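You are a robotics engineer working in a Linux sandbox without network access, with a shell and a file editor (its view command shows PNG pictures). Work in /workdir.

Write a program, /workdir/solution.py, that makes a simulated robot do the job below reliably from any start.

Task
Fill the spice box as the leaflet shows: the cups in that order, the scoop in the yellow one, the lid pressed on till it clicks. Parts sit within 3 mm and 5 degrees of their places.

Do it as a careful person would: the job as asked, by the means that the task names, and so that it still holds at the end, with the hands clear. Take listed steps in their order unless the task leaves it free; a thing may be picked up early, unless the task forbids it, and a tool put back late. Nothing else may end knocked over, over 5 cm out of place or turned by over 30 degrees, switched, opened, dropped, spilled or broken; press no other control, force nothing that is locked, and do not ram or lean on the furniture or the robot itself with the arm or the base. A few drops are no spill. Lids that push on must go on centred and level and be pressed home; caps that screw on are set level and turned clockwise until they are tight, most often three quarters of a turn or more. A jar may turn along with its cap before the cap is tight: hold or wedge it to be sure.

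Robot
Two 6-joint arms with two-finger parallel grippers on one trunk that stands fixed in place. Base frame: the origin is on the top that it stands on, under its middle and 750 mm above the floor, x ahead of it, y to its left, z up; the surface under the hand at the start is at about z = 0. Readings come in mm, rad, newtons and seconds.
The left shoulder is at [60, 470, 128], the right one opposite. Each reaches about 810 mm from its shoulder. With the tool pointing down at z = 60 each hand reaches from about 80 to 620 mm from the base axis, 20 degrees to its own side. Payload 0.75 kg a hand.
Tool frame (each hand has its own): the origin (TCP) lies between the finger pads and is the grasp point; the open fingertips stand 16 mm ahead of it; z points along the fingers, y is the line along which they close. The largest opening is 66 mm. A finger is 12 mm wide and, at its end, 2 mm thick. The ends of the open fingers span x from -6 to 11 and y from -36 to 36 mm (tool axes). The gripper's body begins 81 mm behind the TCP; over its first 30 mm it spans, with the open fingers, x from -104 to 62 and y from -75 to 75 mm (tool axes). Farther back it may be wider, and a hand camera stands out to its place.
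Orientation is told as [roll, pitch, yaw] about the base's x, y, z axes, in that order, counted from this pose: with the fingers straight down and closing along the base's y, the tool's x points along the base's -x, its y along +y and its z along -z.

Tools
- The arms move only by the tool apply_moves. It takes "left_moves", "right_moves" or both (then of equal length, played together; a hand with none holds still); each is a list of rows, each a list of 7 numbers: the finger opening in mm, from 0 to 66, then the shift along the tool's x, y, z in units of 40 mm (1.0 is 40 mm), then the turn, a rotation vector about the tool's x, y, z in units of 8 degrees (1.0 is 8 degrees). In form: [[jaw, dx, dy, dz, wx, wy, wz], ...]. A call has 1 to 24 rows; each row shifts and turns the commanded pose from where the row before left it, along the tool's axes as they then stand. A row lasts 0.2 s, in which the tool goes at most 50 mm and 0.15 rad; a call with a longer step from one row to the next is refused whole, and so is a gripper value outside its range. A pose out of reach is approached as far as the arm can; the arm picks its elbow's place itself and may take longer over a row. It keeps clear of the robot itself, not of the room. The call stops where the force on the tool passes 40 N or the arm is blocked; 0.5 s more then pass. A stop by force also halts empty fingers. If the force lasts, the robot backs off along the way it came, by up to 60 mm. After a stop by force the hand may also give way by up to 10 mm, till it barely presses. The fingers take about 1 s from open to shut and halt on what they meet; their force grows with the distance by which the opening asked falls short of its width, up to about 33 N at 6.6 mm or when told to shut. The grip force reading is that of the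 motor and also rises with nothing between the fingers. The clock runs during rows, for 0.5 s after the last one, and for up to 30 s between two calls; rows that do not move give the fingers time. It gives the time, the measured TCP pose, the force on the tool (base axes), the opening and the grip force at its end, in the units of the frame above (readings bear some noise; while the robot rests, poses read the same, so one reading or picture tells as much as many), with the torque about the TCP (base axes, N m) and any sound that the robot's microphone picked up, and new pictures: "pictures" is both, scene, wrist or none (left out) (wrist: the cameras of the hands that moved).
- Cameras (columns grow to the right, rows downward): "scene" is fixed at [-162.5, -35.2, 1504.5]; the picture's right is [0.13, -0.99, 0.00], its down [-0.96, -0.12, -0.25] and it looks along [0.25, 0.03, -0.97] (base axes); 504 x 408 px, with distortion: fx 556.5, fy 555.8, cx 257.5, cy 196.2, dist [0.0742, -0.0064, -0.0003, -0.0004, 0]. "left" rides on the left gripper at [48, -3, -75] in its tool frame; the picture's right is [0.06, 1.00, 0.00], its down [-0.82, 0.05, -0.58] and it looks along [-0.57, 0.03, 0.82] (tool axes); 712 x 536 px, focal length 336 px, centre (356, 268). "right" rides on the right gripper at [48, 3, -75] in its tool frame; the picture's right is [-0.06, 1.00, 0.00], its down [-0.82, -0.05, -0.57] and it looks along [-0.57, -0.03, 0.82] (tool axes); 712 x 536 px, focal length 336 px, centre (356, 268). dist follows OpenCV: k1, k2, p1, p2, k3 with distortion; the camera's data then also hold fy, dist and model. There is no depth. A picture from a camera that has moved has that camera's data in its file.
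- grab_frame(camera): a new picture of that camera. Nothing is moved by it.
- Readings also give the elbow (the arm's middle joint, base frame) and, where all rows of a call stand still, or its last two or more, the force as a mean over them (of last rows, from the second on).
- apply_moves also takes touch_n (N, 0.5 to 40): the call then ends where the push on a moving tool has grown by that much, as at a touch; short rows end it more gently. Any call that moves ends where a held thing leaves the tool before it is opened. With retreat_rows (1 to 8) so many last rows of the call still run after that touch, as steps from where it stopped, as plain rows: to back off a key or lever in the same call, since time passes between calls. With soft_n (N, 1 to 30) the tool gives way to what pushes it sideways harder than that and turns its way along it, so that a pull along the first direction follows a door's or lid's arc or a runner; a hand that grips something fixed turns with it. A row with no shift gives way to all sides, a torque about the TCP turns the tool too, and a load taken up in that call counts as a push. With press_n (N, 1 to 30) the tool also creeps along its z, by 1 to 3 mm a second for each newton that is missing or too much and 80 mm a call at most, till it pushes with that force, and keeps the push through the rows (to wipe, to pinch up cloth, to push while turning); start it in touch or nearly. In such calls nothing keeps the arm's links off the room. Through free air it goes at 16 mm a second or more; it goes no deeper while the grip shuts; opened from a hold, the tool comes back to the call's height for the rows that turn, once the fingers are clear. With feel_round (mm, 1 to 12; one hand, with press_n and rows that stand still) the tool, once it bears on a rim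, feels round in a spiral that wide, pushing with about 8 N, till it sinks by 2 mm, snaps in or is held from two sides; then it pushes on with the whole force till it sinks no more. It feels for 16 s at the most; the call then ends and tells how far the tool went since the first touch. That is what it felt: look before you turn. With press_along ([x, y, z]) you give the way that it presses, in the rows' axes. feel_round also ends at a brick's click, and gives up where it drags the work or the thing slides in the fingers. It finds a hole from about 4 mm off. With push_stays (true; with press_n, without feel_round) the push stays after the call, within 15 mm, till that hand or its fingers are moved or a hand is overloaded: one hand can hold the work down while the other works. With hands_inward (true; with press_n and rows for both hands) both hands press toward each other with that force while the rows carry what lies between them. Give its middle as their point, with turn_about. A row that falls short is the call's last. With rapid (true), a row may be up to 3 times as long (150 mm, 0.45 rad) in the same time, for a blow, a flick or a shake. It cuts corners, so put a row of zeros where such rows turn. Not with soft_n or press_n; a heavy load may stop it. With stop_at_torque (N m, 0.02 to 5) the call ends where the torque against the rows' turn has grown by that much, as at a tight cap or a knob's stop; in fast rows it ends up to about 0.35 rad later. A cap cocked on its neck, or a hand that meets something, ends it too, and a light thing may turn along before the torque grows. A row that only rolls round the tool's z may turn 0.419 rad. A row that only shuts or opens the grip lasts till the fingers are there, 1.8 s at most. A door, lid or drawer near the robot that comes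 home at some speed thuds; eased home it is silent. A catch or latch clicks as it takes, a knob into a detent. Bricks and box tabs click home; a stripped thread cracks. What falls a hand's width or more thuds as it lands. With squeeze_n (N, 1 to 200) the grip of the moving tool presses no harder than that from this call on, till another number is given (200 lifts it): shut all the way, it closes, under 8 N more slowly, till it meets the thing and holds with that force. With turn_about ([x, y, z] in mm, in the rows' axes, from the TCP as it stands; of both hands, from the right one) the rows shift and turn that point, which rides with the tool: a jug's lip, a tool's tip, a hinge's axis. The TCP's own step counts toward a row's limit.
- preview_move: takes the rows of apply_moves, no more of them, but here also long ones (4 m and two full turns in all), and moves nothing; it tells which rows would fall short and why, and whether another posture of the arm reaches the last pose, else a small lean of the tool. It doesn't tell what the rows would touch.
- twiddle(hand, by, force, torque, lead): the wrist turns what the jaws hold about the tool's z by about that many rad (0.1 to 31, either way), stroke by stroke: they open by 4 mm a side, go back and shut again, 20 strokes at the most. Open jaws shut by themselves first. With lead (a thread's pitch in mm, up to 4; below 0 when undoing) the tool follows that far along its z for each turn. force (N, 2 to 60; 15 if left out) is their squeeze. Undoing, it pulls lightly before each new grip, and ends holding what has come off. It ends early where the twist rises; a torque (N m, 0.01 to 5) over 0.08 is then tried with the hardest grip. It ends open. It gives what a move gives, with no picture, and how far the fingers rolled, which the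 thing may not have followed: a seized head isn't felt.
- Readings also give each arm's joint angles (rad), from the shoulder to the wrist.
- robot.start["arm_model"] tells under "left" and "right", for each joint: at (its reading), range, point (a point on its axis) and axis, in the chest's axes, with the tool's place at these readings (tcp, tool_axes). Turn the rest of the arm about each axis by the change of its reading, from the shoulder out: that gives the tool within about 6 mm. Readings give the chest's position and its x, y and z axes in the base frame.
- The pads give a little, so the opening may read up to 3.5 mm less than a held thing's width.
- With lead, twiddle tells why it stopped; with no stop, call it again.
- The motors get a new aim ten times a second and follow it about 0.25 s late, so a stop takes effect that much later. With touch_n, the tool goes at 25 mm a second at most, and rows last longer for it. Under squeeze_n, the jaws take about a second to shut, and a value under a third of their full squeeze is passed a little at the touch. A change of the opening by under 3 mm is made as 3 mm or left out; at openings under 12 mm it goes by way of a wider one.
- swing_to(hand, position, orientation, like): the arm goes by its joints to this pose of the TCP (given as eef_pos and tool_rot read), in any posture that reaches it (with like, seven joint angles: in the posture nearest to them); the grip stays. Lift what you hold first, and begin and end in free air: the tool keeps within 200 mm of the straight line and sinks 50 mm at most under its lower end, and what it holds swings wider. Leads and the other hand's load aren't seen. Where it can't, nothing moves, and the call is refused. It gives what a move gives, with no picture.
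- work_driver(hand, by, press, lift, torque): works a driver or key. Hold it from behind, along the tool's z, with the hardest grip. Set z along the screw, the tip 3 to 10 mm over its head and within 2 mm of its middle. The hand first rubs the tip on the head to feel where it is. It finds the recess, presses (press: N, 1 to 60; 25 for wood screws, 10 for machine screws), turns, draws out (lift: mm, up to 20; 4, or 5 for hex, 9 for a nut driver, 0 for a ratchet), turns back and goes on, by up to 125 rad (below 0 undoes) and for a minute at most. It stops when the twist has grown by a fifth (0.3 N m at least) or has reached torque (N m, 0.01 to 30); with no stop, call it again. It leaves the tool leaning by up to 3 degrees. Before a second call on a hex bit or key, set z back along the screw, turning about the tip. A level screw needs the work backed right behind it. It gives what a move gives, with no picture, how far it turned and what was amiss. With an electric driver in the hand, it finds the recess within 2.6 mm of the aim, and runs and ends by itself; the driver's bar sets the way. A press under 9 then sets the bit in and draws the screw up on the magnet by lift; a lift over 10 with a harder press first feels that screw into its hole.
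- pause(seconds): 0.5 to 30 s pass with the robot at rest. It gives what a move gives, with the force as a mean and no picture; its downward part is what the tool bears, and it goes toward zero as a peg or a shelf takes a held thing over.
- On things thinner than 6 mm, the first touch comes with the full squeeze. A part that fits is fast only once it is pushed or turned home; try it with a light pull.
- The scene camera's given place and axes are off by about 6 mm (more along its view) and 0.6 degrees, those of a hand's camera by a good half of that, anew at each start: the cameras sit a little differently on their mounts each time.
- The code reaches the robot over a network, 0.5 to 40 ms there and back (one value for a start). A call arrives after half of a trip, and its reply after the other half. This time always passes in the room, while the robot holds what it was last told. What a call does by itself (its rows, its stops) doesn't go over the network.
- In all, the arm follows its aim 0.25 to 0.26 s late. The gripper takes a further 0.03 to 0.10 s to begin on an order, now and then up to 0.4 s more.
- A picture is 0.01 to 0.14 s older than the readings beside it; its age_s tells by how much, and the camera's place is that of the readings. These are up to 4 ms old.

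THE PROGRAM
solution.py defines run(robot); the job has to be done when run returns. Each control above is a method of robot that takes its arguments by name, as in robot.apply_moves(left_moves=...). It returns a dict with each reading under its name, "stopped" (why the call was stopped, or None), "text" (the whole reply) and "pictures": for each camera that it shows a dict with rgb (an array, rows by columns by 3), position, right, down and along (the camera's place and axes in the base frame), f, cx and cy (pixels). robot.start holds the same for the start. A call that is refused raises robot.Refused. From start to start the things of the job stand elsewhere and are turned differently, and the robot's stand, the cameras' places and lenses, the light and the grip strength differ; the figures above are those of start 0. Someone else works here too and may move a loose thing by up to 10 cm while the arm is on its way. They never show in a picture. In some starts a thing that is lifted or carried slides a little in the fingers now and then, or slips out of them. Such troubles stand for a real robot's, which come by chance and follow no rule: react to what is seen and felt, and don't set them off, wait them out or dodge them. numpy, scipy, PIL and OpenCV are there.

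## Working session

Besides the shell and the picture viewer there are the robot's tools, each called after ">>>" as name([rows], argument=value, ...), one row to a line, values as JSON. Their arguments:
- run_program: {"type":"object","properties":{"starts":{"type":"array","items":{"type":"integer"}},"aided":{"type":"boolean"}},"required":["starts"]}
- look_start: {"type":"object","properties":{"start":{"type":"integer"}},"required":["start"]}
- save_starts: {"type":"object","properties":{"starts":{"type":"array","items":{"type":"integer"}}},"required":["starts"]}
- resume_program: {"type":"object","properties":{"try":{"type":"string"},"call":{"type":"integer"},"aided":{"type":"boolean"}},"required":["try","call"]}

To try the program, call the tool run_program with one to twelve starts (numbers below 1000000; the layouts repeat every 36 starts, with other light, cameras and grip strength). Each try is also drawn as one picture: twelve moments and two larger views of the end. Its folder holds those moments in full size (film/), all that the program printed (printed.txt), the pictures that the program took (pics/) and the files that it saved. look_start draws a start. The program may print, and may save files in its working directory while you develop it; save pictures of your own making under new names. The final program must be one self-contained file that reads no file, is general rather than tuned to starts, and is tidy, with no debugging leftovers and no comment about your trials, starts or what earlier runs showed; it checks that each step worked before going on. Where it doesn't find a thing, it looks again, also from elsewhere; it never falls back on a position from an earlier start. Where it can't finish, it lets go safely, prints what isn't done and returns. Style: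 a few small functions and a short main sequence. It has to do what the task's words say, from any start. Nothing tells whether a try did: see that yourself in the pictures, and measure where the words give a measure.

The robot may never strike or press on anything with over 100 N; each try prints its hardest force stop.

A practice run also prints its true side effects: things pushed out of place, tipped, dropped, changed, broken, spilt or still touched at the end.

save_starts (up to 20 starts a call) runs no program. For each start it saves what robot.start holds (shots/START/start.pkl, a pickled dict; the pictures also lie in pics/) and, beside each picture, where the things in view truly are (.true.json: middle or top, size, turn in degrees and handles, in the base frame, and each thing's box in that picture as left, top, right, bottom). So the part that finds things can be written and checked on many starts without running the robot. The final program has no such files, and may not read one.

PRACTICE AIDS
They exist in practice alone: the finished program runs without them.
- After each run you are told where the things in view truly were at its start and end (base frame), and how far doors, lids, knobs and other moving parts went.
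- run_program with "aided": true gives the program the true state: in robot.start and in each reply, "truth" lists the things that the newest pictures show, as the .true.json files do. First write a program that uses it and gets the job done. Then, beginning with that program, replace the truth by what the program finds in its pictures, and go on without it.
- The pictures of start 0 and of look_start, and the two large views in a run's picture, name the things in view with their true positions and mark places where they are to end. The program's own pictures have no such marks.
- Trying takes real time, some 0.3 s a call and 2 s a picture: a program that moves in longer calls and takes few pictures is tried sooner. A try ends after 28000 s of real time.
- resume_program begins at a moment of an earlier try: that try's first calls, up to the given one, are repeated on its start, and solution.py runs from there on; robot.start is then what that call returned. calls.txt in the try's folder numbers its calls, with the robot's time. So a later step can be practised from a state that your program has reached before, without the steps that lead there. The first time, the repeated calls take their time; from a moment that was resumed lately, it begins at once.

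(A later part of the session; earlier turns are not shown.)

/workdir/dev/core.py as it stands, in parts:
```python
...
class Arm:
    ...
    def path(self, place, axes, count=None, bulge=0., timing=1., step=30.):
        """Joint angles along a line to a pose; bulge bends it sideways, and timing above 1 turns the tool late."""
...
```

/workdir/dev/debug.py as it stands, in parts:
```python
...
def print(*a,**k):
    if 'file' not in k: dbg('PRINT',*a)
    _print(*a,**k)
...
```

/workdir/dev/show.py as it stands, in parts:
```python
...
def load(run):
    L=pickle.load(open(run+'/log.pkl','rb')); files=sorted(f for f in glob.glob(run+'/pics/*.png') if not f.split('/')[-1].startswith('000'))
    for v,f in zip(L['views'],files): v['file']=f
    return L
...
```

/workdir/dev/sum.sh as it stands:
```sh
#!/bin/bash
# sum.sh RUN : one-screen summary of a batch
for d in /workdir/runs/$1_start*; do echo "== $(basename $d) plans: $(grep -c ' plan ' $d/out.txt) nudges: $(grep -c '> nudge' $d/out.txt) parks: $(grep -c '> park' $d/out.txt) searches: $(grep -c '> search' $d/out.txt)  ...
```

>>> run_program(starts=[133,134,135,136,137,138,139,140,141,142,143,144], aided=true)

```text
start 133: the program ran to its end; ended at 642 s after 427 calls; force stops 0; side effects: none; picture: runs/031_start133/film.png
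truly, at the start (base frame, mm): turmeric cup middle [41.0, -298.0, 20.0], turned 112.0 degrees; chilli cup middle [365.0, 173.0, 20.0], turned 75.0 degrees; salt cup middle [155.0, -214.0, 20.0], turned 98.0 degrees; cardamom cup middle [272.0, 169.0, 20.0], turned -47.0 degrees; lentil cup middle [221.0, 326.0, 20.0], turned 163.0 degrees; mustard cup middle [527.0, 282.0, 20.0], turned 143.0 degrees; cumin cup middle [150.0, -109.0, 20.0], turned -79.0 degrees; spice scoop middle [313.0, -429.0, 5.0], turned -8.0 degrees; spice box lid middle [366.0, -258.0, 18.0], turned -85.0 degrees; pan lid middle [570.0, 435.0, 106.0], turned -94.0 degrees; clear tub middle [570.0, 435.0, 50.0], turned -94.0 degrees; rice tin middle [231.0, -540.0, 23.0], turned -90.0 degrees; stew tin middle [361.0, -550.0, 23.0], turned -90.0 degrees; tiffin carrier middle [237.0, -680.0, 70.0], turned -90.0 degrees; tiffin lid middle [483.0, -605.0, 18.0], turned -90.0 degrees; spice box middle [311.0, -25.0, 23.0], turned -90.0 degrees
truly, at the end (base frame, mm): turmeric cup middle [311.0, -27.0, 24.0], turned 5.0 degrees; chilli cup middle [367.0, -26.0, 24.0], turned -36.0 degrees; salt cup middle [339.0, -76.0, 24.0], turned 152.0 degrees; cardamom cup middle [281.0, -77.0, 24.0], turned 69.0 degrees; lentil cup middle [253.0, -28.0, 24.0], turned -107.0 degrees; mustard cup middle [282.0, 23.0, 24.0], turned -89.0 degrees; cumin cup middle [338.0, 24.0, 24.0], turned 34.0 degrees; spice scoop middle [310.0, -26.0, 36.0], turned -89.0 degrees; spice box lid middle [310.0, -26.0, 52.0], turned -55.0 degrees; pan lid middle [570.0, 435.0, 106.0], turned -94.0 degrees; stew tin middle [361.0, -550.0, 23.0], turned -90.0 degrees; clear tub middle [570.0, 435.0, 50.0], turned -94.0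 degrees; rice tin middle [231.0, -540.0, 23.0], turned -90.0 degrees; tiffin lid middle [483.0, -605.0, 18.0], turned -90.0 degrees; dal tin middle [376.0, -680.0, 23.0], turned -90.0 degrees; tiffin carrier middle [237.0, -680.0, 70.0], turned -90.0 degrees

start 134: the program ran to its end; ended at 588 s after 378 calls; force stops 0; side effects: none; picture: runs/031_start134/film.png
truly, at the start (base frame, mm): turmeric cup middle [163.0, -33.0, 20.0], turned -46.0 degrees; chilli cup middle [323.0, 364.0, 20.0], turned 155.0 degrees; salt cup middle [172.0, -125.0, 20.0], turned -90.0 degrees; cardamom cup middle [370.0, 202.0, 20.0], turned 56.0 degrees; lentil cup middle [141.0, 62.0, 20.0], turned -9.0 degrees; mustard cup middle [193.0, 208.0, 20.0], turned -154.0 degrees; cumin cup middle [14.0, 214.0, 20.0], turned -93.0 degrees; spice scoop middle [206.0, -316.0, 5.0], turned -39.0 degrees; spice box lid middle [370.0, -251.0, 18.0], turned -99.0 degrees; spice box middle [310.0, 25.0, 23.0], turned -90.0 degrees; spice box leaflet middle [584.0, 25.0, 133.0], turned -90.0 degrees; rice tin middle [231.0, -490.0, 23.0], turned -90.0 degrees; stew tin middle [361.0, -500.0, 23.0], turned -90.0 degrees
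truly, at the end (base frame, mm): turmeric cup middle [310.0, 26.0, 24.0], turned -32.0 degrees; chilli cup middle [367.0, 25.0, 24.0], turned -2.0 degrees; salt cup middle [339.0, -25.0, 24.0], turned -36.0 degrees; cardamom cup middle [281.0, -23.0, 24.0], turned 170.0 degrees; lentil cup middle [253.0, 26.0, 24.0], turned 66.0 degrees; mustard cup middle [281.0, 75.0, 24.0], turned -145.0 degrees; cumin cup middle [339.0, 74.0, 24.0], turned 51.0 degrees; spice scoop middle [310.0, 25.0, 36.0], turned -90.0 degrees; spice box lid middle [310.0, 25.0, 52.0], turned 22.0 degrees; pan lid middle [570.0, 485.0, 106.0], turned -94.0 degrees; stew tin middle [361.0, -500.0, 23.0], turned -90.0 degrees; clear tub middle [570.0, 485.0, 50.0], turned -94.0 degrees; tiffin lid middle [483.0, -555.0, 18.0], turned -90.0 degrees; rice tin middle [231.0, -490.0, 23.0], turned -90.0 degrees; dal tin middle [376.0, -630.0, 23.0], turned -90.0 degrees; tiffin carrier middle [237.0, -630.0, 70.0], turned -90.0 degrees

start 135: the program ran to its end; ended at 625 s after 415 calls; force stops 0; side effects: none; picture: runs/031_start135/film.png
truly, at the start (base frame, mm): turmeric cup middle [263.0, -269.0, 20.0], turned -115.0 degrees; chilli cup middle [323.0, 166.0, 20.0], turned -178.0 degrees; salt cup middle [116.0, -115.0, 20.0], turned 64.0 degrees; cardamom cup middle [163.0, 59.0, 20.0], turned -105.0 degrees; lentil cup middle [266.0, 307.0, 20.0], turned 160.0 degrees; mustard cup middle [229.0, 183.0, 20.0], turned -82.0 degrees; cumin cup middle [370.0, 252.0, 20.0], turned -151.0 degrees; spice scoop middle [256.0, -184.0, 5.0], turned 160.0 degrees; spice box lid middle [424.0, -365.0, 18.0], turned -82.0 degrees; spice box middle [311.0, -25.0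, 23.0], turned -90.0 degrees; spice box leaflet middle [575.0, -19.0, 133.0], turned -92.0 degrees; pan lid middle [570.0, 435.0, 106.0], turned -94.0 degrees; clear tub middle [570.0, 435.0, 50.0], turned -94.0 degrees; rice tin middle [231.0, -540.0, 23.0], turned -90.0 degrees; stew tin middle [361.0, -550.0, 23.0], turned -90.0 degrees
truly, at the end (base frame, mm): turmeric cup middle [312.0, -26.0, 24.0], turned -99.0 degrees; chilli cup middle [368.0, -25.0, 24.0], turned 56.0 degrees; salt cup middle [338.0, -75.0, 24.0], turned 119.0 degrees; cardamom cup middle [282.0, -75.0, 24.0], turned -111.0 degrees; lentil cup middle [252.0, -25.0, 24.0], turned -156.0 degrees; mustard cup middle [282.0, 24.0, 24.0], turned -73.0 degrees; cumin cup middle [339.0, 25.0, 24.0], turned 126.0 degrees; spice scoop middle [311.0, -26.0, 36.0], turned -90.0 degrees; spice box lid middle [310.0, -25.0, 52.0], turned 174.0 degrees; pan lid middle [570.0, 435.0, 106.0], turned -94.0 degrees; stew tin middle [361.0, -550.0, 23.0], turned -90.0 degrees; clear tub middle [570.0, 435.0, 50.0], turned -94.0 degrees; rice tin middle [231.0, -540.0, 23.0], turned -90.0 degrees; tiffin lid middle [483.0, -605.0, 18.0], turned -90.0 degrees; dal tin middle [376.0, -680.0, 23.0], turned -90.0 degrees; tiffin carrier middle [237.0, -680.0, 70.0], turned -90.0 degrees

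start 136: the program ran to its end; ended at 658 s after 433 calls; force stops 0; side effects: none; picture: runs/031_start136/film.png
truly, at the start (base frame, mm): turmeric cup middle [100.0, -328.0, 20.0], turned -46.0 degrees; chilli cup middle [325.0, 322.0, 20.0], turned 37.0 degrees; salt cup middle [242.0, -414.0, 20.0], turned 4.0 degrees; cardamom cup middle [139.0, -97.0, 20.0], turned -98.0 degrees; lentil cup middle [420.0, 279.0, 20.0], turned 51.0 degrees; mustard cup middle [241.0, 186.0, 20.0], turned -119.0 degrees; cumin cup middle [418.0, 170.0, 20.0], turned 85.0 degrees; spice scoop middle [36.0, -105.0, 5.0], turned -46.0 degrees; spice box lid middle [353.0, -239.0, 18.0], turned -83.0 degrees; spice box middle [311.0, -25.0, 23.0], turned -90.0 degrees; spice box leaflet middle [587.0, -9.0, 133.0], turned -90.0 degrees; stew tin middle [361.0, -550.0, 23.0], turned -90.0 degrees; rice tin middle [231.0, -540.0, 23.0], turned -90.0 degrees; tiffin lid middle [483.0, -605.0, 18.0], turned -90.0 degrees
truly, at the end (base frame, mm): turmeric cup middle [310.0, -25.0, 24.0], turned -108.0 degrees; chilli cup middle [368.0, -25.0, 24.0], turned -103.0 degrees; salt cup middle [338.0, -76.0, 24.0], turned 118.0 degrees; cardamom cup middle [283.0, -75.0, 24.0], turned -107.0 degrees; lentil cup middle [253.0, -26.0, 24.0], turned -128.0 degrees; mustard cup middle [282.0, 24.0, 24.0], turned -111.0 degrees; cumin cup middle [339.0, 24.0, 24.0], turned 138.0 degrees; spice scoop middle [310.0, -26.0, 36.0], turned -90.0 degrees; spice box lid middle [310.0, -25.0, 52.0], turned -68.0 degrees; pan lid middle [570.0, 435.0, 106.0], turned -94.0 degrees; stew tin middle [361.0, -550.0, 23.0], turned -90.0 degrees; clear tub middle [570.0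, 435.0, 50.0], turned -94.0 degrees; rice tin middle [231.0, -540.0, 23.0], turned -90.0 degrees; tiffin lid middle [483.0, -605.0, 18.0], turned -90.0 degrees; dal tin middle [376.0, -680.0, 23.0], turned -90.0 degrees; tiffin carrier middle [237.0, -680.0, 70.0], turned -90.0 degrees

start 137: the program ran to its end; ended at 686 s after 453 calls; force stops 0; side effects: none; picture: runs/031_start137/film.png
truly, at the start (base frame, mm): turmeric cup middle [138.0, 47.0, 20.0], turned -16.0 degrees; chilli cup middle [141.0, 253.0, 20.0], turned -23.0 degrees; salt cup middle [84.0, -335.0, 20.0], turned 21.0 degrees; cardamom cup middle [133.0, -100.0, 20.0], turned 137.0 degrees; lentil cup middle [196.0, 155.0, 20.0], turned -172.0 degrees; mustard cup middle [357.0, 124.0, 20.0], turned -54.0 degrees; cumin cup middle [287.0, 331.0, 20.0], turned -66.0 degrees; spice scoop middle [255.0, -426.0, 5.0], turned 138.0 degrees; spice box lid middle [336.0, -265.0, 18.0], turned -72.0 degrees; spice box middle [310.0, -25.0, 23.0], turned -90.0 degrees; spice box leaflet middle [584.0, -25.0, 133.0], turned -90.0 degrees; pan lid middle [570.0, 435.0, 106.0], turned -94.0 degrees
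truly, at the end (base frame, mm): turmeric cup middle [311.0, -28.0, 24.0], turned -32.0 degrees; chilli cup middle [368.0, -26.0, 24.0], turned -118.0 degrees; salt cup middle [339.0, -76.0, 24.0], turned 126.0 degrees; cardamom cup middle [282.0, -76.0, 24.0], turned 131.0 degrees; lentil cup middle [252.0, -28.0, 24.0], turned -112.0 degrees; mustard cup middle [281.0, 21.0, 24.0], turned -45.0 degrees; cumin cup middle [338.0, 23.0, 24.0], turned -148.0 degrees; spice scoop middle [310.0, -28.0, 36.0], turned -90.0 degrees; spice box lid middle [310.0, -27.0, 52.0], turned -42.0 degrees; pan lid middle [570.0, 435.0, 106.0], turned -94.0 degrees; stew tin middle [361.0, -550.0, 23.0], turned -90.0 degrees; clear tub middle [570.0, 435.0, 50.0], turned -94.0 degrees; rice tin middle [231.0, -540.0, 23.0], turned -90.0 degrees; tiffin lid middle [483.0, -605.0, 18.0], turned -90.0 degrees; dal tin middle [376.0, -680.0, 23.0], turned -90.0 degrees; tiffin carrier middle [237.0, -680.0, 70.0], turned -90.0 degrees

start 138: the program ran to its end; ended at 762 s after 482 calls; force stops 0; side effects: none; picture: runs/031_start138/film.png
truly, at the start (base frame, mm): turmeric cup middle [87.0, 81.0, 20.0], turned 14.0 degrees; chilli cup middle [119.0, 304.0, 20.0], turned -150.0 degrees; salt cup middle [134.0, -330.0, 20.0], turned 78.0 degrees; cardamom cup middle [236.0, 162.0, 20.0], turned 19.0 degrees; lentil cup middle [433.0, 154.0, 20.0], turned 110.0 degrees; mustard cup middle [265.0, 347.0, 20.0], turned -15.0 degrees; cumin cup middle [438.0, 267.0, 20.0], turned 120.0 degrees; spice scoop middle [415.0, -435.0, 5.0], turned -14.0 degrees; spice box lid middle [333.0, -259.0, 18.0], turned -87.0 degrees; spice box middle [310.0,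 -25.0, 23.0], turned -90.0 degrees; spice box leaflet middle [584.0, -25.0, 133.0], turned -90.0 degrees; pan lid middle [570.0, 435.0, 106.0], turned -94.0 degrees; clear tub middle [570.0, 435.0, 50.0], turned -94.0 degrees
truly, at the end (base frame, mm): turmeric cup middle [310.0, -25.0, 24.0], turned 0.0 degrees; chilli cup middle [367.0, -25.0, 24.0], turned 113.0 degrees; salt cup middle [339.0, -76.0, 24.0], turned 164.0 degrees; cardamom cup middle [281.0, -75.0, 24.0], turned 149.0 degrees; lentil cup middle [253.0, -26.0, 24.0], turned -76.0 degrees; mustard cup middle [281.0, 24.0, 24.0], turned -38.0 degrees; cumin cup middle [339.0, 24.0, 24.0], turned -168.0 degrees; spice scoop middle [309.0, -26.0, 36.0], turned -89.0 degrees; spice box lid middle [310.0, -25.0, 52.0], turned -57.0 degrees; pan lid middle [570.0, 435.0, 106.0], turned -94.0 degrees; stew tin middle [361.0, -550.0, 23.0], turned -90.0 degrees; clear tub middle [570.0, 435.0, 50.0], turned -94.0 degrees; rice tin middle [231.0, -540.0, 23.0], turned -90.0 degrees; tiffin lid middle [483.0, -605.0, 18.0], turned -90.0 degrees; dal tin middle [376.0, -680.0, 23.0], turned -90.0 degrees; tiffin carrier middle [237.0, -680.0, 70.0], turned -90.0 degrees
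cumin: stopped in row 8 (left hand): the held thing left the tool; the commanded pose is now the measured one
mustard: stopped in row 7 (left hand): the held thing left the tool; the commanded pose is now the measured one

start 139: the program ran to its end; ended at 729 s after 458 calls; force stops 0; side effects: none; picture: runs/031_start139/film.png
truly, at the start (base frame, mm): turmeric cup middle [144.0, -81.0, 20.0], turned 120.0 degrees; chilli cup middle [90.0, 313.0, 20.0], turned -45.0 degrees; salt cup middle [194.0, -245.0, 20.0], turned -83.0 degrees; cardamom cup middle [157.0, 182.0, 20.0], turned -142.0 degrees; lentil cup middle [444.0, 262.0, 20.0], turned -158.0 degrees; mustard cup middle [157.0, 21.0, 20.0], turned 19.0 degrees; cumin cup middle [258.0, 145.0, 20.0], turned -179.0 degrees; spice box lid middle [366.0, -233.0, 18.0], turned -90.0 degrees; spice box middle [311.0, -25.0, 23.0], turned -90.0 degrees; spice box leaflet middle [584.0, -25.0, 133.0], turned -90.0 degrees; pan lid middle [570.0, 435.0, 106.0], turned -94.0 degrees; clear tub middle [570.0, 435.0, 50.0], turned -94.0 degrees; rice tin middle [231.0, -540.0, 23.0], turned -90.0 degrees; stew tin middle [361.0, -550.0, 23.0], turned -90.0 degrees
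truly, at the end (base frame, mm): turmeric cup middle [310.0, -24.0, 24.0], turned 106.0 degrees; chilli cup middle [367.0, -25.0, 24.0], turned -141.0 degrees; salt cup middle [338.0, -76.0, 24.0], turned -12.0 degrees; cardamom cup middle [280.0, -75.0, 24.0], turned -13.0 degrees; lentil cup middle [252.0, -24.0, 24.0], turned 23.0 degrees; mustard cup middle [282.0, 25.0, 24.0], turned 43.0 degrees; cumin cup middle [340.0, 25.0, 24.0], turned 130.0 degrees; spice scoop middle [310.0, -25.0, 36.0], turned -90.0 degrees; spice box lid middle [310.0, -25.0, 52.0], turned -75.0 degrees; pan lid middle [570.0, 435.0, 106.0], turned -94.0 degrees; stew tin middle [361.0, -550.0, 23.0], turned -90.0 degrees; clear tub middle [570.0, 435.0, 50.0], turned -94.0 degrees; rice tin middle [231.0, -540.0, 23.0], turned -90.0 degrees; tiffin lid middle [483.0, -605.0, 18.0], turned -90.0 degrees; dal tin middle [376.0, -680.0, 23.0], turned -90.0 degrees; tiffin carrier middle [237.0, -680.0, 70.0], turned -90.0 degrees

start 140: the program ran to its end; ended at 685 s after 437 calls; force stops 0; side effects: none; picture: runs/031_start140/film.png
truly, at the start (base frame, mm): turmeric cup middle [73.0, 99.0, 20.0], turned 147.0 degrees; chilli cup middle [334.0, 546.0, 20.0], turned 156.0 degrees; salt cup middle [149.0, -182.0, 20.0], turned -130.0 degrees; cardamom cup middle [165.0, 343.0, 20.0], turned -96.0 degrees; lentil cup middle [213.0, 497.0, 20.0], turned -61.0 degrees; mustard cup middle [143.0, 184.0, 20.0], turned 179.0 degrees; cumin cup middle [410.0, 370.0, 20.0], turned -109.0 degrees; spice scoop middle [208.0, 31.0, 5.0], turned -50.0 degrees; spice box lid middle [360.0, -40.0, 18.0], turned -96.0 degrees; spice box middle [310.0, 175.0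, 23.0], turned -90.0 degrees; pan lid middle [570.0, 635.0, 106.0], turned -94.0 degrees; clear tub middle [570.0, 635.0, 50.0], turned -94.0 degrees; spice box leaflet middle [584.0, 175.0, 133.0], turned -90.0 degrees; rice tin middle [231.0, -340.0, 23.0], turned -90.0 degrees; stew tin middle [361.0, -350.0, 23.0], turned -90.0 degrees
truly, at the end (base frame, mm): turmeric cup middle [310.0, 174.0, 24.0], turned 176.0 degrees; chilli cup middle [367.0, 176.0, 24.0], turned -31.0 degrees; salt cup middle [338.0, 126.0, 24.0], turned -154.0 degrees; cardamom cup middle [282.0, 125.0, 24.0], turned 18.0 degrees; lentil cup middle [253.0, 175.0, 24.0], turned -76.0 degrees; mustard cup middle [282.0, 224.0, 24.0], turned -156.0 degrees; cumin cup middle [339.0, 224.0, 24.0], turned -166.0 degrees; spice scoop middle [309.0, 175.0, 36.0], turned -90.0 degrees; spice box lid middle [310.0, 175.0, 52.0], turned 129.0 degrees; dal tin middle [376.0, -480.0, 23.0], turned -90.0 degrees; stew tin middle [361.0, -350.0, 23.0], turned -90.0 degrees; tiffin lid middle [483.0, -405.0, 18.0], turned -90.0 degrees; tiffin carrier middle [237.0, -479.0, 70.0], turned -91.0 degrees; rice tin middle [231.0, -340.0, 23.0], turned -90.0 degrees; pan lid middle [570.0, 635.0, 106.0], turned -94.0 degrees; clear tub middle [570.0, 635.0, 50.0], turned -94.0 degrees
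cumin: stopped in row 8 (left hand): the held thing left the tool; the commanded pose is now the measured one

start 141: the program ran to its end; ended at 735 s after 468 calls; force stops 0; side effects: none; picture: runs/031_start141/film.png
truly, at the start (base frame, mm): turmeric cup middle [97.0, 116.0, 20.0], turned 142.0 degrees; chilli cup middle [331.0, 229.0, 20.0], turned 41.0 degrees; salt cup middle [87.0, -333.0, 20.0], turned -13.0 degrees; cardamom cup middle [285.0, 335.0, 20.0], turned -119.0 degrees; lentil cup middle [184.0, 282.0, 20.0], turned 177.0 degrees; mustard cup middle [207.0, 434.0, 20.0], turned 173.0 degrees; cumin cup middle [381.0, 349.0, 20.0], turned -42.0 degrees; spice scoop middle [179.0, -70.0, 5.0], turned -138.0 degrees; spice box lid middle [353.0, -253.0, 18.0], turned 105.0 degrees; spice box middle [310.0, 75.0, 23.0], turned -90.0 degrees; spice box leaflet middle [584.0, 75.0, 133.0], turned -90.0 degrees; pan lid middle [570.0, 535.0, 106.0], turned -94.0 degrees; stew tin middle [361.0, -450.0, 23.0], turned -90.0 degrees; rice tin middle [231.0, -440.0, 23.0], turned -90.0 degrees; clear tub middle [570.0, 535.0, 50.0], turned -94.0 degrees
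truly, at the end (base frame, mm): turmeric cup middle [310.0, 69.0, 24.0], turned 172.0 degrees; chilli cup middle [367.0, 70.0, 24.0], turned -86.0 degrees; salt cup middle [338.0, 20.0, 24.0], turned -138.0 degrees; cardamom cup middle [280.0, 20.0, 24.0], turned -20.0 degrees; lentil cup middle [253.0, 70.0, 24.0], turned -123.0 degrees; mustard cup middle [281.0, 119.0, 24.0], turned 137.0 degrees; cumin cup middle [338.0, 119.0, 24.0], turned -138.0 degrees; spice scoop middle [310.0, 70.0, 36.0], turned -91.0 degrees; spice box lid middle [309.0, 70.0, 52.0], turned -16.0 degrees; stew tin middle [361.0, -450.0, 23.0], turned -90.0 degrees; pan lid middle [570.0, 535.0, 106.0], turned -94.0 degrees; tiffin lid middle [483.0, -505.0, 18.0], turned -90.0 degrees; dal tin middle [376.0, -580.0, 23.0], turned -90.0 degrees; rice tin middle [231.0, -440.0, 23.0], turned -90.0 degrees; clear tub middle [570.0, 535.0, 50.0], turned -94.0 degrees; tiffin carrier middle [237.0, -580.0, 70.0], turned -90.0 degrees

start 142: the program ran to its end; ended at 638 s after 422 calls; force stops 0; side effects: none; picture: runs/031_start142/film.png
truly, at the start (base frame, mm): turmeric cup middle [207.0, -279.0, 20.0], turned -123.0 degrees; chilli cup middle [362.0, 148.0, 20.0], turned -86.0 degrees; salt cup middle [126.0, 4.0, 20.0], turned 145.0 degrees; cardamom cup middle [187.0, 126.0, 20.0], turned 170.0 degrees; lentil cup middle [505.0, 288.0, 20.0], turned 24.0 degrees; mustard cup middle [80.0, 221.0, 20.0], turned -62.0 degrees; cumin cup middle [203.0, 329.0, 20.0], turned 31.0 degrees; spice scoop middle [127.0, -86.0, 5.0], turned -170.0 degrees; spice box lid middle [383.0, -242.0, 18.0], turned -89.0 degrees; spice box middle [310.0, -25.0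, 23.0], turned -90.0 degrees; spice box leaflet middle [588.0, -33.0, 133.0], turned -90.0 degrees; pan lid middle [570.0, 435.0, 106.0], turned -94.0 degrees; clear tub middle [570.0, 435.0, 50.0], turned -94.0 degrees; stew tin middle [361.0, -550.0, 23.0], turned -90.0 degrees; rice tin middle [231.0, -540.0, 23.0], turned -90.0 degrees
truly, at the end (base frame, mm): turmeric cup middle [310.0, -26.0, 24.0], turned -125.0 degrees; chilli cup middle [367.0, -25.0, 24.0], turned -105.0 degrees; salt cup middle [339.0, -75.0, 24.0], turned -115.0 degrees; cardamom cup middle [282.0, -76.0, 24.0], turned 30.0 degrees; lentil cup middle [252.0, -26.0, 24.0], turned -156.0 degrees; mustard cup middle [281.0, 23.0, 24.0], turned -24.0 degrees; cumin cup middle [338.0, 24.0, 24.0], turned -35.0 degrees; spice scoop middle [310.0, -26.0, 36.0], turned -89.0 degrees; spice box lid middle [310.0, -25.0, 52.0], turned -73.0 degrees; pan lid middle [570.0, 435.0, 106.0], turned -94.0 degrees; stew tin middle [361.0, -550.0, 23.0], turned -90.0 degrees; clear tub middle [570.0, 435.0, 50.0], turned -94.0 degrees; tiffin lid middle [483.0, -605.0, 18.0], turned -90.0 degrees; rice tin middle [231.0, -540.0, 23.0], turned -90.0 degrees; dal tin middle [376.0, -680.0, 23.0], turned -90.0 degrees; tiffin carrier middle [237.0, -680.0, 70.0], turned -90.0 degrees

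start 143: the program ran to its end; ended at 688 s after 446 calls; force stops 0; side effects: none; picture: runs/031_start143/film.png
truly, at the start (base frame, mm): turmeric cup middle [147.0, 5.0, 20.0], turned 0.0 degrees; chilli cup middle [326.0, 373.0, 20.0], turned 64.0 degrees; salt cup middle [126.0, -151.0, 20.0], turned 55.0 degrees; cardamom cup middle [408.0, 130.0, 20.0], turned -158.0 degrees; lentil cup middle [510.0, 236.0, 20.0], turned -71.0 degrees; mustard cup middle [273.0, 244.0, 20.0], turned -165.0 degrees; cumin cup middle [23.0, 112.0, 20.0], turned -98.0 degrees; spice scoop middle [368.0, -436.0, 5.0], turned 105.0 degrees; spice box lid middle [373.0, -245.0, 18.0], turned -90.0 degrees; spice box middle [310.0, -25.0, 23.0], turned -90.0 degrees; spice box leaflet middle [584.0, -25.0, 133.0], turned -90.0 degrees; pan lid middle [570.0, 435.0, 106.0], turned -94.0 degrees; clear tub middle [570.0, 435.0, 50.0], turned -94.0 degrees; rice tin middle [231.0, -540.0, 23.0], turned -90.0 degrees
truly, at the end (base frame, mm): turmeric cup middle [311.0, -27.0, 24.0], turned 14.0 degrees; chilli cup middle [367.0, -25.0, 24.0], turned -94.0 degrees; salt cup middle [339.0, -75.0, 24.0], turned 109.0 degrees; cardamom cup middle [282.0, -76.0, 24.0], turned 61.0 degrees; lentil cup middle [253.0, -25.0, 24.0], turned 109.0 degrees; mustard cup middle [282.0, 23.0, 24.0], turned -172.0 degrees; cumin cup middle [340.0, 25.0, 24.0], turned 101.0 degrees; spice scoop middle [310.0, -26.0, 36.0], turned -90.0 degrees; spice box lid middle [311.0, -25.0, 52.0], turned -61.0 degrees; pan lid middle [570.0, 435.0, 106.0], turned -94.0 degrees; stew tin middle [361.0, -550.0, 23.0], turned -90.0 degrees; clear tub middle [570.0, 435.0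, 50.0], turned -94.0 degrees; rice tin middle [231.0, -540.0, 23.0], turned -90.0 degrees; tiffin lid middle [483.0, -605.0, 18.0], turned -90.0 degrees; dal tin middle [376.0, -680.0, 23.0], turned -90.0 degrees; tiffin carrier middle [237.0, -680.0, 70.0], turned -90.0 degrees

start 144: the program ran to its end; ended at 652 s after 415 calls; force stops 0; side effects: none; picture: runs/031_start144/film.png
truly, at the start (base frame, mm): turmeric cup middle [239.0, -189.0, 20.0], turned -5.0 degrees; chilli cup middle [130.0, 255.0, 20.0], turned -85.0 degrees; salt cup middle [225.0, -363.0, 20.0], turned -143.0 degrees; cardamom cup middle [327.0, 161.0, 20.0], turned 152.0 degrees; lentil cup middle [150.0, 114.0, 20.0], turned 103.0 degrees; mustard cup middle [294.0, 253.0, 20.0], turned 111.0 degrees; cumin cup middle [141.0, -95.0, 20.0], turned -70.0 degrees; spice scoop middle [394.0, -174.0, 5.0], turned 7.0 degrees; spice box lid middle [388.0, -371.0, 18.0], turned -6.0 degrees; pan lid middle [570.0, 435.0, 106.0], turned -94.0 degrees; clear tub middle [570.0, 435.0, 50.0], turned -94.0 degrees; rice tin middle [231.0, -540.0, 23.0], turned -90.0 degrees; stew tin middle [361.0, -550.0, 23.0], turned -90.0 degrees; tiffin carrier middle [237.0, -680.0, 70.0], turned -90.0 degrees
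truly, at the end (base frame, mm): turmeric cup middle [309.0, -24.0, 24.0], turned -5.0 degrees; chilli cup middle [367.0, -26.0, 24.0], turned 180.0 degrees; salt cup middle [338.0, -76.0, 24.0], turned -44.0 degrees; cardamom cup middle [282.0, -75.0, 24.0], turned -93.0 degrees; lentil cup middle [252.0, -26.0, 24.0], turned 178.0 degrees; mustard cup middle [281.0, 24.0, 24.0], turned 105.0 degrees; cumin cup middle [339.0, 24.0, 24.0], turned 135.0 degrees; spice scoop middle [310.0, -25.0, 36.0], turned -90.0 degrees; spice box lid middle [310.0, -25.0, 52.0], turned 24.0 degrees; pan lid middle [570.0, 435.0, 106.0], turned -94.0 degrees; stew tin middle [361.0, -550.0, 23.0], turned -90.0 degrees; clear tub middle [570.0, 435.0, 50.0], turned -94.0 degrees; rice tin middle [231.0, -540.0, 23.0], turned -90.0 degrees; tiffin lid middle [483.0, -605.0, 18.0], turned -90.0 degrees; dal tin middle [376.0, -680.0, 23.0], turned -90.0 degrees; tiffin carrier middle [237.0, -680.0, 70.0], turned -90.0 degrees
```

```bash
cd /workdir; dev/sum.sh 031; grep -n "DROP=" dev/debug.py
```

```text
== 031_start133 plans: 9 nudges: 0 parks: 0 searches: 0 snap at: press 16 snap
 642 #427 END turm[ 1. -1.] card[-0.4 -1.4] salt[ 0.4 -0.4] chil[-0.2 0.] cumi[-0.6 0.4] must[ 0.6 -0.6] lent[ 0.2 -2.] scoo[0. 0.] yaw -89 lid[0. 0.]
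== 031_start134 plans: 9 nudges: 0 parks: 0 searches: 0 snap at: press 20 snap
 588 #378 END turm[0. 1.] card[-0.4 1.6] salt[ 0.4 -0.4] chil[-0.2 0.] cumi[ 0.4 -0.6] must[-0.4 0.4] lent[0.2 1.] scoo[0. 0.] yaw -90 lid[0. 0.]
== 031_start135 plans: 9 nudges: 0 parks: 0 searches: 0 snap at: press 16 snap
 625 #415 END turm[ 2. -1.] card[ 0.6 -0.4] salt[-0.6 -0.4] chil[0.8 0.] cumi[0.4 0.4] must[ 0.6 -0.6] lent[-0.8 -0.] scoo[ 1. -1.] yaw -90 lid[0. 0.]
== 031_start136 plans: 10 nudges: 0 parks: 1 searches: 0 snap at: press 20 snap
 658 #433 END turm[0. 0.] card[ 1.6 -0.4] salt[-0.6 -1.4] chil[0.8 0.] cumi[ 0.4 -0.6] must[ 0.6 -0.6] lent[ 0.2 -1.] scoo[ 0. -1.] yaw -90 lid[0. 0.]
== 031_start137 plans: 10 nudges: 1 parks: 1 searches: 0 snap at: press 24 snap
 686 #453 END turm[ 1. -1.] card[0.6 0.6] salt[0.4 0.6] chil[0.8 1.] cumi[-0.6 0.4] must[-0.4 -1.6] lent[-0.8 -1.] scoo[ 0. -1.] yaw -90 lid[0. 0.]
== 031_start138 plans: 11 nudges: 1 parks: 0 searches: 2 snap at: press 16 snap
 425 #265 PRINT cumin: stopped in row 8 (left hand): the held thing left the tool; the commanded pose is now the measured one
 517 #320 PRINT mustard: stopped in row 7 (left hand): the held thing left the tool; the commanded pose is now the measured one
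 762 #482 END turm[0. 0.] card[-0.4 -0.4] salt[ 0.4 -1.4] chil[-0.2 0.] cumi[ 0.4 -0.6] must[-0.4 -0.6] lent[ 0.2 -1.] scoo[-1. -1.] yaw -89 lid[0. 0.]
== 031_start139 plans: 10 nudges: 2 parks: 1 searches: 0 snap at: press 12 snap
 729 #458 END turm[0. 1.] card[-1.4 -0.4] salt[-0.6 -1.4] chil[-0.2 0.] cumi[1.4 0.4] must[0.6 0.4] lent[-0.8 1.] scoo[0. 0.] yaw -90 lid[0. 0.]
== 031_start140 plans: 11 nudges: 0 parks: 1 searches: 1 snap at: press 12 snap
 445 #265 PRINT cumin: stopped in row 8 (left hand): the held thing left the tool; the commanded pose is now the measured one
 685 #437 END turm[ 0. -1.] card[ 0.6 -0.4] salt[-0.6 0.6] chil[-0.2 1.] cumi[ 0.4 -0.6] must[ 0.6 -0.6] lent[ 0.2 -0.] scoo[-1. 0.] yaw -90 lid[0. 0.]
== 031_start141 plans: 11 nudges: 1 parks: 1 searches: 1 snap at: press 32 snap
 735 #468 END turm[ 1. -1.] card[-0.4 -0.4] salt[ 0.4 -0.4] chil[0.8 0.] cumi[ 0.4 -0.6] must[ 0.6 -0.6] lent[ 1.2 -0.] scoo[1. 0.] yaw -91 lid[0. 0.]
== 031_start142 plans: 10 nudges: 0 parks: 0 searches: 0 snap at: press 16 snap
 638 #422 END turm[ 0. -1.] card[ 0.6 -1.4] salt[ 0.4 -0.4] chil[-0.2 0.] cumi[-0.6 -0.6] must[-0.4 -1.6] lent[-0.8 -1.] scoo[ 0. -1.] yaw -89 lid[0. 0.]
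== 031_start143 plans: 10 nudges: 0 parks: 0 searches: 0 snap at: press 16 snap
 688 #446 END turm[ 0. -2.] card[-0.4 -1.4] salt[-0.6 -0.4] chil[-1.2 0.] cumi[0.4 0.4] must[-0.4 -1.6] lent[-0.8 -0.] scoo[-1. -1.] yaw -90 lid[0. 0.]
== 031_start144 plans: 9 nudges: 1 parks: 0 searches: 0 snap at: press 20 snap
 652 #415 END turm[-1. 1.] card[ 0.6 -0.4] salt[-0.6 -1.4] chil[-0.2 -1.] cumi[ 0.4 -0.6] must[-0.4 -0.6] lent[-0.8 -1.] scoo[0. 0.] yaw -90 lid[0. 0.]
78:DROP=0.
97:    Job.carry=_carry_drop; NODROP=()
```

```bash
cd /workdir; cat > dev/moved.py <<'EOF'
import sys,glob,pickle,numpy as np
sys.path.insert(0,'/workdir/dev')
for run in sorted(x for r in sys.argv[1:] for x in glob.glob('/workdir/runs/%s*'%r)):
    try: L=pickle.load(open(run+'/log.pkl','rb'))
    except Exception as e: print(run,e); continue
    last={}; out=[]
    for v in L['views']:
        for n,t in v['truth'].items():
            if n in('turmeric','cardamom','salt','chilli','cumin','mustard','lentil','scoop','lid'): continue
            s=(tuple(t['centre']),t['yaw'])
            if n in last and s!=last[n][0] and (np.abs(np.subtract(s[0],last[n][0][0])).max()>1 or s[1]!=last[n][0][1]): out.append('   %s #%d..#%d %s -> %s'%(n,last[n][1],v['n'],last[n][0],s))
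            last[n]=s,v['n']
    if out: print(run[-12:]); print('\n'.join(out))
EOF
python3 dev/moved.py 031 027 026 025; python3 - <<'EOF'
import pickle
L=pickle.load(open('/workdir/runs/031_start140/log.pkl','rb'))
print([(v['n'],v['truth']['tiffin carrier']['centre'],v['truth']['tiffin carrier']['yaw']) for v in L['views'] if 'tiffin carrier' in v['truth']][:3])
print(L['views'][-1]['truth']['tiffin carrier'])
EOF
grep -vE " (follow|fit|glide|grip) " runs/031_start141/out.txt | cut -c1-200 | sed 's/  */ /g' | tail -42
```

```text
/025_start91
   box leaflet #408..#420 ((541.0, 42.0, 133.0), -93.0) -> ((553.0, 63.0, 133.0), -91.0)
027_start118
   box leaflet #255..#265 ((539.0, 76.0, 133.0), -88.0) -> ((550.0, 74.0, 133.0), -90.0)
031_start143
   box leaflet #325..#336 ((584.0, -25.0, 133.0), -90.0) -> ((586.0, -27.0, 133.0), -90.0)
[(6, [237.0, -479.0, 70.0], -91.0), (9, [237.0, -479.0, 70.0], -91.0), (13, [237.0, -479.0, 70.0], -91.0)]
{'name': 'tiffin carrier', 'centre': [237.0, -479.0, 70.0], 'size': [113.0, 117.0, 140.0], 'yaw': -91.0, 'tilt': 0, 'foot_top_z': [0.0, 140.0]}
 585 #358 plan lentil cost 8.4 left lean 12 flip 0 roll 0 yaws [300. 360.] from [178. 284. 0.] to [247. 77. 4.]
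 585 #358 > approach lentil
 589 #361 look view 59 left
 589 #361 note lent[-6. 1.7]
 592 #364 look view 60 left
 592 #364 note lent[-6.6 1.8]
 609 #375 > line_up lentil
 610 #377 look view 61 left
 634 #399 look view 62 left
 634 #399 inspect turm[ 0.8 -1.2] card[-0.4 -0.2] salt[ 0.7 -0.2] chil[0.4 0.9] cumi[ 0.1 -0.3] must[ 0.3 -1. ] lent[ 0.9 -0.4] 
 TRUE turm[ 1. -1. 0.] card[-1.4 -0.4 0. ] salt[ 0.4 -0.4 0. ] chil[-0.2 0. 0. ] cumi[ 0.4 -0.6 0. ] must[-0.4 -0.6 0. ] lent[ 0.2 -0. 0. ]
 634 #399 > put_in scoop
 634 #399 plan scoop cost 0.1 left lean 0 flip 0 roll 0 yaws [-138. -90.] from [175. -70. 0.] to [305. 77. 31.]
 634 #399 > approach scoop
 643 #403 look view 63 left
 643 #403 note scoo[-4.9 1.5] yaw -137.6/-138.0
 646 #406 look view 64 left
 646 #406 note scoo[-5.1 1.6] yaw -137.6/-138.0
 663 #417 > line_up scoop
 664 #419 look view 65 left
 675 #429 look view 66 left
 675 #429 inspect turm[ 0.8 -1.2] card[-0.4 0.3] salt[0.7 0.4] chil[0.5 1.2] cumi[0.3 0. ] must[ 0.4 -0.7] lent[1.1 0.1] scoo[ 0.6 -0.4] yaw -89.9 
 TRUE turm[ 1. -1. 0.] card[-1.4 -0.4 0. ] salt[ 0.4 -0.4 0. ] chil[-0.2 0. 0. ] cumi[ 0.4 -0.6 0. ] must[-0.4 -0.6 0. ] lent[ 0.2 -0. 0. ] scoo[0. 0. 0.] yaw -91
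 675 #429 > put_in lid
 675 #429 plan lid cost 2.6 right lean 24 flip 0 roll 0 yaws [ 60. 300.] from [ 350. -250. 0.] to [305. 78. 34.]
 675 #429 > approach lid
 685 #433 look view 67 right
 685 #433 note lid[-3.1 2.4]
 688 #436 look view 68 right
 688 #436 note lid[-3.5 2.5]
 709 #449 > line_up lid
 710 #451 look view 69 right
 716 #456 press 8 [308.1 70.5 74.6] F [-4.4, -5.3, 6.2] [1011.7 777.2 944. 397.8 1217.8 1913.5]
 717 #457 press 12 [308.1 70.5 74.5] F [-1.8, -2.2, 10.0] [1011.7 777.2 944.2 397.8 1217.9 1913.5]
 718 #458 press 16 [308.2 70.3 73.8] F [8.0, 13.6, 17.6] [1011.5 777.3 946.2 397.7 1215.9 1913.1]
 720 #459 press 20 [308.1 69.9 73.4] F [1.7, 6.1, 14.1] [1012. 776.8 947.7 395.5 1216. 1912.7]
 721 #460 press 24 [307.7 68.7 72.7] F [3.9, 8.7, 15.8] [1012. 777.2 947.9 392.4 1221.7 1913. ]
 722 #461 press 28 [308.2 66.3 68.7] F [6.5, 13.3, 18.4] [1011.6 778.9 955.2 384.1 1221.6 1911.4]
 724 #462 !! heard snap
 724 #462 press 32 snap [307.8 64.9 66.4] F [3.5, 6.9, 18.5] [1011.1 778.8 962.3 383.8 1220.1 1911.3]
 725 #463 press 0 snap [307.9 65. 66.3] F [-6.5, -9.8, 2.3] [1011. 779.4 961.7 383.9 1220.2 1911.2]
 735 #468 END turm[ 1. -1. 0.] card[-0.4 -0.4 0. ] salt[ 0.4 -0.4 0. ] chil[0.8 0. 0. ] cumi[ 0.4 -0.6 0. ] must[ 0.6 -0.6 0. ] lent[ 1.2 -0. 0. ] scoo[1. 0. 0.] yaw -91 lid[0. 0. 0.]
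```

```bash
cd /workdir; python3 - <<'EOF'
import pickle
L=pickle.load(open('/workdir/runs/031_start143/log.pkl','rb'))
print(L['views'][-1]['truth']['box leaflet'])
EOF
awk '{n=substr($2,2)+0} n>=318 && n<=340' runs/031_start143/out.txt | grep -v " fit " | cut -c1-170 | sed 's/  */ /g'; echo; awk '{n=substr($2,2)+0} n>=250 && n<=266' runs/027_start118/out.txt | grep -v " fit " | cut -c1-170 | sed 's/  */ /g'; echo; awk '{n=substr($2,2)+0} n>=402 && n<=421' runs/025_start91/out.txt | grep -v " fit " | cut -c1-170 | sed 's/  */ /g'
```

```text
{'name': 'spice box leaflet', 'centre': [586.0, -27.0, 133.0], 'size': [420.0, 193.0, 265.0], 'yaw': -90.0, 'tilt': 0, 'foot_top_z': [0.0, 265.0]}
 507 #318 look view 50 left
 507 #318 inspect turm[ 0.7 -0.9] card[0.6 0.4] salt[-1.5 1. ] chil[-0.6 0.3] cumi[0.8 0.9] must[-0.1 -1.1] 
 507 #318 > put_in lentil
 507 #318 plan lentil cost 0.4 left lean 0 flip 0 roll 0 yaws [180. 360.] from [512. 238. 0.] to [256. -23. 4.]
 507 #318 > approach lentil
 515 #320 follow l 30 [513.7 237.8 108.7] e [-1.4 -0.8 -1.3] x [ 0 4 -11 5 6 0] ++--++ F [-9.8, 4.1, -1.1]
 516 #322 look view 51 left
 516 #322 note lent[2.7 1.5]
 518 #323 follow l 5 [515.2 237.5 72.7] e [-0.5 -0.4 0.7] x [ 0 3 -2 2 0 -6] ++++-+ F [1.3, -1.1, 4.4]
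 519 #325 look view 52 left
 519 #325 note lent[2.6 1.6]
 521 #326 follow ~ l 2 [516.2 237.5 64.4] e [0.6 0.1 0. ] x [-1 2 -1 2 1 -6] ++++-+ F [0.8, -1.7, 3.9]
 522 #327 follow ~ l 2 [515.8 237.8 56.6] e [0.1 0.2 0.2] x [-1 3 -4 3 5 -8] ++++-+ F [1.4, -0.7, 3.9]
 523 #328 follow ~ l 2 [515.3 239.1 49.5] e [-0.9 0.9 0.9] x [-1 6 -6 -2 2 -1] ++++-+ F [0.1, 0.0, 4.4]
 524 #329 follow ~ l 2 [516.1 237.3 44.1] e [ 0.6 -0.1 -0.9] x [-1 4 -5 -2 5 -3] +++--+ F [1.9, -0.4, 5.1]
 524 #329 glide True miss [ 0.5 -0.3 -0.9] tilt [-0.2 -0. 0.1]
 526 #330 grip (0, 20) gap 54.4 18.1 [515.9 237.1 43.8] F [-1.4, 0.9, 5.4]
 528 #331 follow l 8 [515.2 238.3 107.3] e [-1.2 0.8 -2.6] x [ -1 3 -14 -1 10 -1] +---++ F [0.2, -0.4, -5.7]
 537 #333 follow l 40 [251.1 -22.4 108.4] e [-1.2 -0.8 -1.4] x [ 1 6 -15 2 10 0] -+--+- F [-5.1, 15.3, -3.3]
 539 #334 follow l 3 [251. -22.6 98.3] e [-1. -1. -0.5] x [ 1 1 -3 1 -1 0] -+++-- F [1.0, -2.5, 3.3]
 539 #334 > line_up lentil
 540 #336 look view 53 left
 541 #337 follow ~ l 2 [251.8 -23.5 96.7] e [-0.4 -0.3 -0.9] x [ 1 1 -9 3 3 2] -+-++- F [-6.6, 14.7, -3.9]
 542 #338 follow ~ l 2 [251.8 -24.7 93. ] e [ 0.7 -0.7 2.3] x [ 2 3 -5 5 1 2] -+++-- F [0.2, -1.2, 3.3]
 543 #339 follow ~ l 2 [253. -23.4 87.1] e [0. 1. 0.1] x [ 2 3 -5 1 1 2] -+++-- F [1.3, -1.4, 2.8]
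 544 #340 follow ~ l 2 [252.1 -24. 81.9] e [ 0.2 -0.1 -0.4] x [ 2 1 -2 1 -1 2] -++--- F [1.1, -1.4, 3.8]
 544 #340 glide True miss [-0.1 -0.1 -0.3] tilt [-0.2 -0.3 -0. ]

 416 #250 follow l 18 [414.3 331.8 111.4] e [ 1.8 -0.5 1.4] x [ 0 -1 6 4 0 -2] +-+--+ F [10.4, -4.5, -0.9]
 417 #252 look view 47 left
 417 #252 note cumi[ 0.3 -2.4]
 419 #253 follow l 5 [413.9 333.9 72.7] e [0.6 1. 0.7] x [-2 2 0 -1 2 -1] ++++-+ F [1.4, -1.2, 5.0]
 420 #255 look view 48 left
 420 #255 note cumi[ 0.4 -2.3]
 421 #256 follow ~ l 2 [412.8 332.4 65.8] e [ 0.1 -0.8 1.5] x [-3 4 1 5 0 -8] +++--+ F [2.0, -1.5, 5.9]
 422 #257 follow ~ l 2 [413. 333.2 57.8] e [-0. 0.1 -0. ] x [-3 7 -3 5 6 -7] ++++-+ F [1.5, -1.0, 4.5]
 424 #258 follow ~ l 2 [412.9 334.6 49.4] e [-0.6 1.2 -0.4] x [-3 4 -1 -3 0 -3] ++++-+ F [2.1, -0.1, 4.2]
 425 #259 follow ~ l 2 [412.6 332.8 44.3] e [-0.3 -0.5 -0.7] x [-4 0 2 1 -5 0] +++--+ F [3.0, -0.9, 4.6]
 425 #259 glide True miss [-0.5 -0.3 -0.7] tilt [-0. -0.6 -0.5]
 426 #260 grip (0, 20) gap 54.5 18.4 [412.2 332.5 42.7] F [2.3, -1.0, 8.0]
 429 #261 follow l 8 [411.1 333.1 106.2] e [-1.2 0.2 -2.5] x [-2 -4 -3 3 0 -5] +---+- F [1.0, -1.0, -6.7]
 434 #262 follow l 21 [339.6 23.6 109.2] e [0.2 1. 0.5] x [-1 -2 5 -2 -5 0] -+-++- F [-0.8, 2.0, 1.8]
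 435 #263 follow l 4 [339.5 23.6 99.5] e [0.1 0.9 1.8] x [ -1 -3 11 -2 -12 -1] -++--- F [1.6, -2.5, 4.0]
 435 #263 > line_up cumin
 436 #265 look view 49 left
 438 #266 follow ~ l 2 [338.1 24.7 89. ] e [-0. 0.1 -2.3] x [-1 -5 6 -1 -4 0] --+--- F [10.6, -16.9, 0.0]

 612 #402 look view 62 right
 612 #402 inspect turm[0. 0.4] card[-0.6 -0.8] salt[-0. 0.3] chil[-0.3 -0.6] cumi[-0.3 -0. ] must[ 0.3 -0.7] lent[ 0.7 -1.2] scoo[0.1 1.1] yaw -89.7 
 612 #402 > put_in lid
 612 #402 plan lid cost 1.0 right lean 0 flip False yaws [165. 60.] from [ 433. -381. 0.] to [306. -25. 34.]
 612 #402 > approach lid
 618 #403 follow r 23 [ 431.1 -381.5 111.5] e [-2.2 0.1 1.5] x [ 1 10 -8 -2 0 1] --++-- F [6.4, 2.4, -2.5]
 619 #405 look view 63 right
 619 #405 note lid[-0.5 1.6]
 622 #406 follow r 6 [ 431.9 -381.6 68. ] e [-1.4 0.1 0. ] x [ 1 5 -7 -4 3 4] -++--- F [1.9, 1.2, 4.1]
 623 #408 look view 64 right
 623 #408 note lid[-0.5 1.7]
 625 #409 grip (48.0,) gap 48.1 0.0 [ 431.9 -382.6 67.2] F [1.1, 0.2, 3.5]
 626 #410 follow ~ r 2 [ 433.1 -381.2 60. ] e [-0. 0. 0.8] x [ 2 6 -8 1 4 1] -+++-- F [2.4, 0.6, 3.8]
 627 #411 follow ~ r 2 [ 433.4 -380.8 51.6] e [ 0.4 0.3 -0.4] x [ 1 5 -9 0 7 2] -+++-- F [2.1, 0.4, 3.9]
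 628 #412 follow ~ r 2 [ 433.4 -380.8 44.7] e [0.1 0. 1.1] x [ 1 7 -8 0 5 2] -+++-- F [2.6, 1.5, 4.1]
 629 #413 follow ~ r 2 [ 432.4 -381.1 37.5] e [-1. -0. 0.] x [ 1 10 -12 0 6 1] -+++-- F [2.4, -1.0, 4.5]
 629 #413 glide True miss [-0.9 0.1 0. ] tilt [ 0.2 -0.1 0.2]
 631 #414 grip (0, 200) gap 22.9 33.0 [ 432. -381.1 36.2] F [0.8, 1.4, 7.2]
 633 #415 follow r 8 [ 428.2 -382.1 99.9] e [-3.9 -0.2 -2.3] x [ 1 7 -18 0 8 2] ---++- F [0.5, -0.6, -6.9]
 640 #417 follow r 28 [304.6 -24.8 99.5] e [-1.9 1.6 -2.6] x [-2 -2 -6 -4 -2 -5] ++-+++ F [-8.1, -13.0, -3.5]
 641 #418 follow r 3 [306. -23.7 89.7] e [-0.2 0.9 -1.5] x [ 0 -5 3 -4 -4 -3] -++--- F [1.0, 3.2, 2.9]
 641 #418 > line_up lid
 642 #420 look view 65 right
 644 #421 follow ~ r 2 [305.2 -23.4 81.8] e [-0.7 0.7 -1.5] x [-1 -5 -2 -5 -1 -2] +++--- F [2.8, 3.6, 1.8]
```

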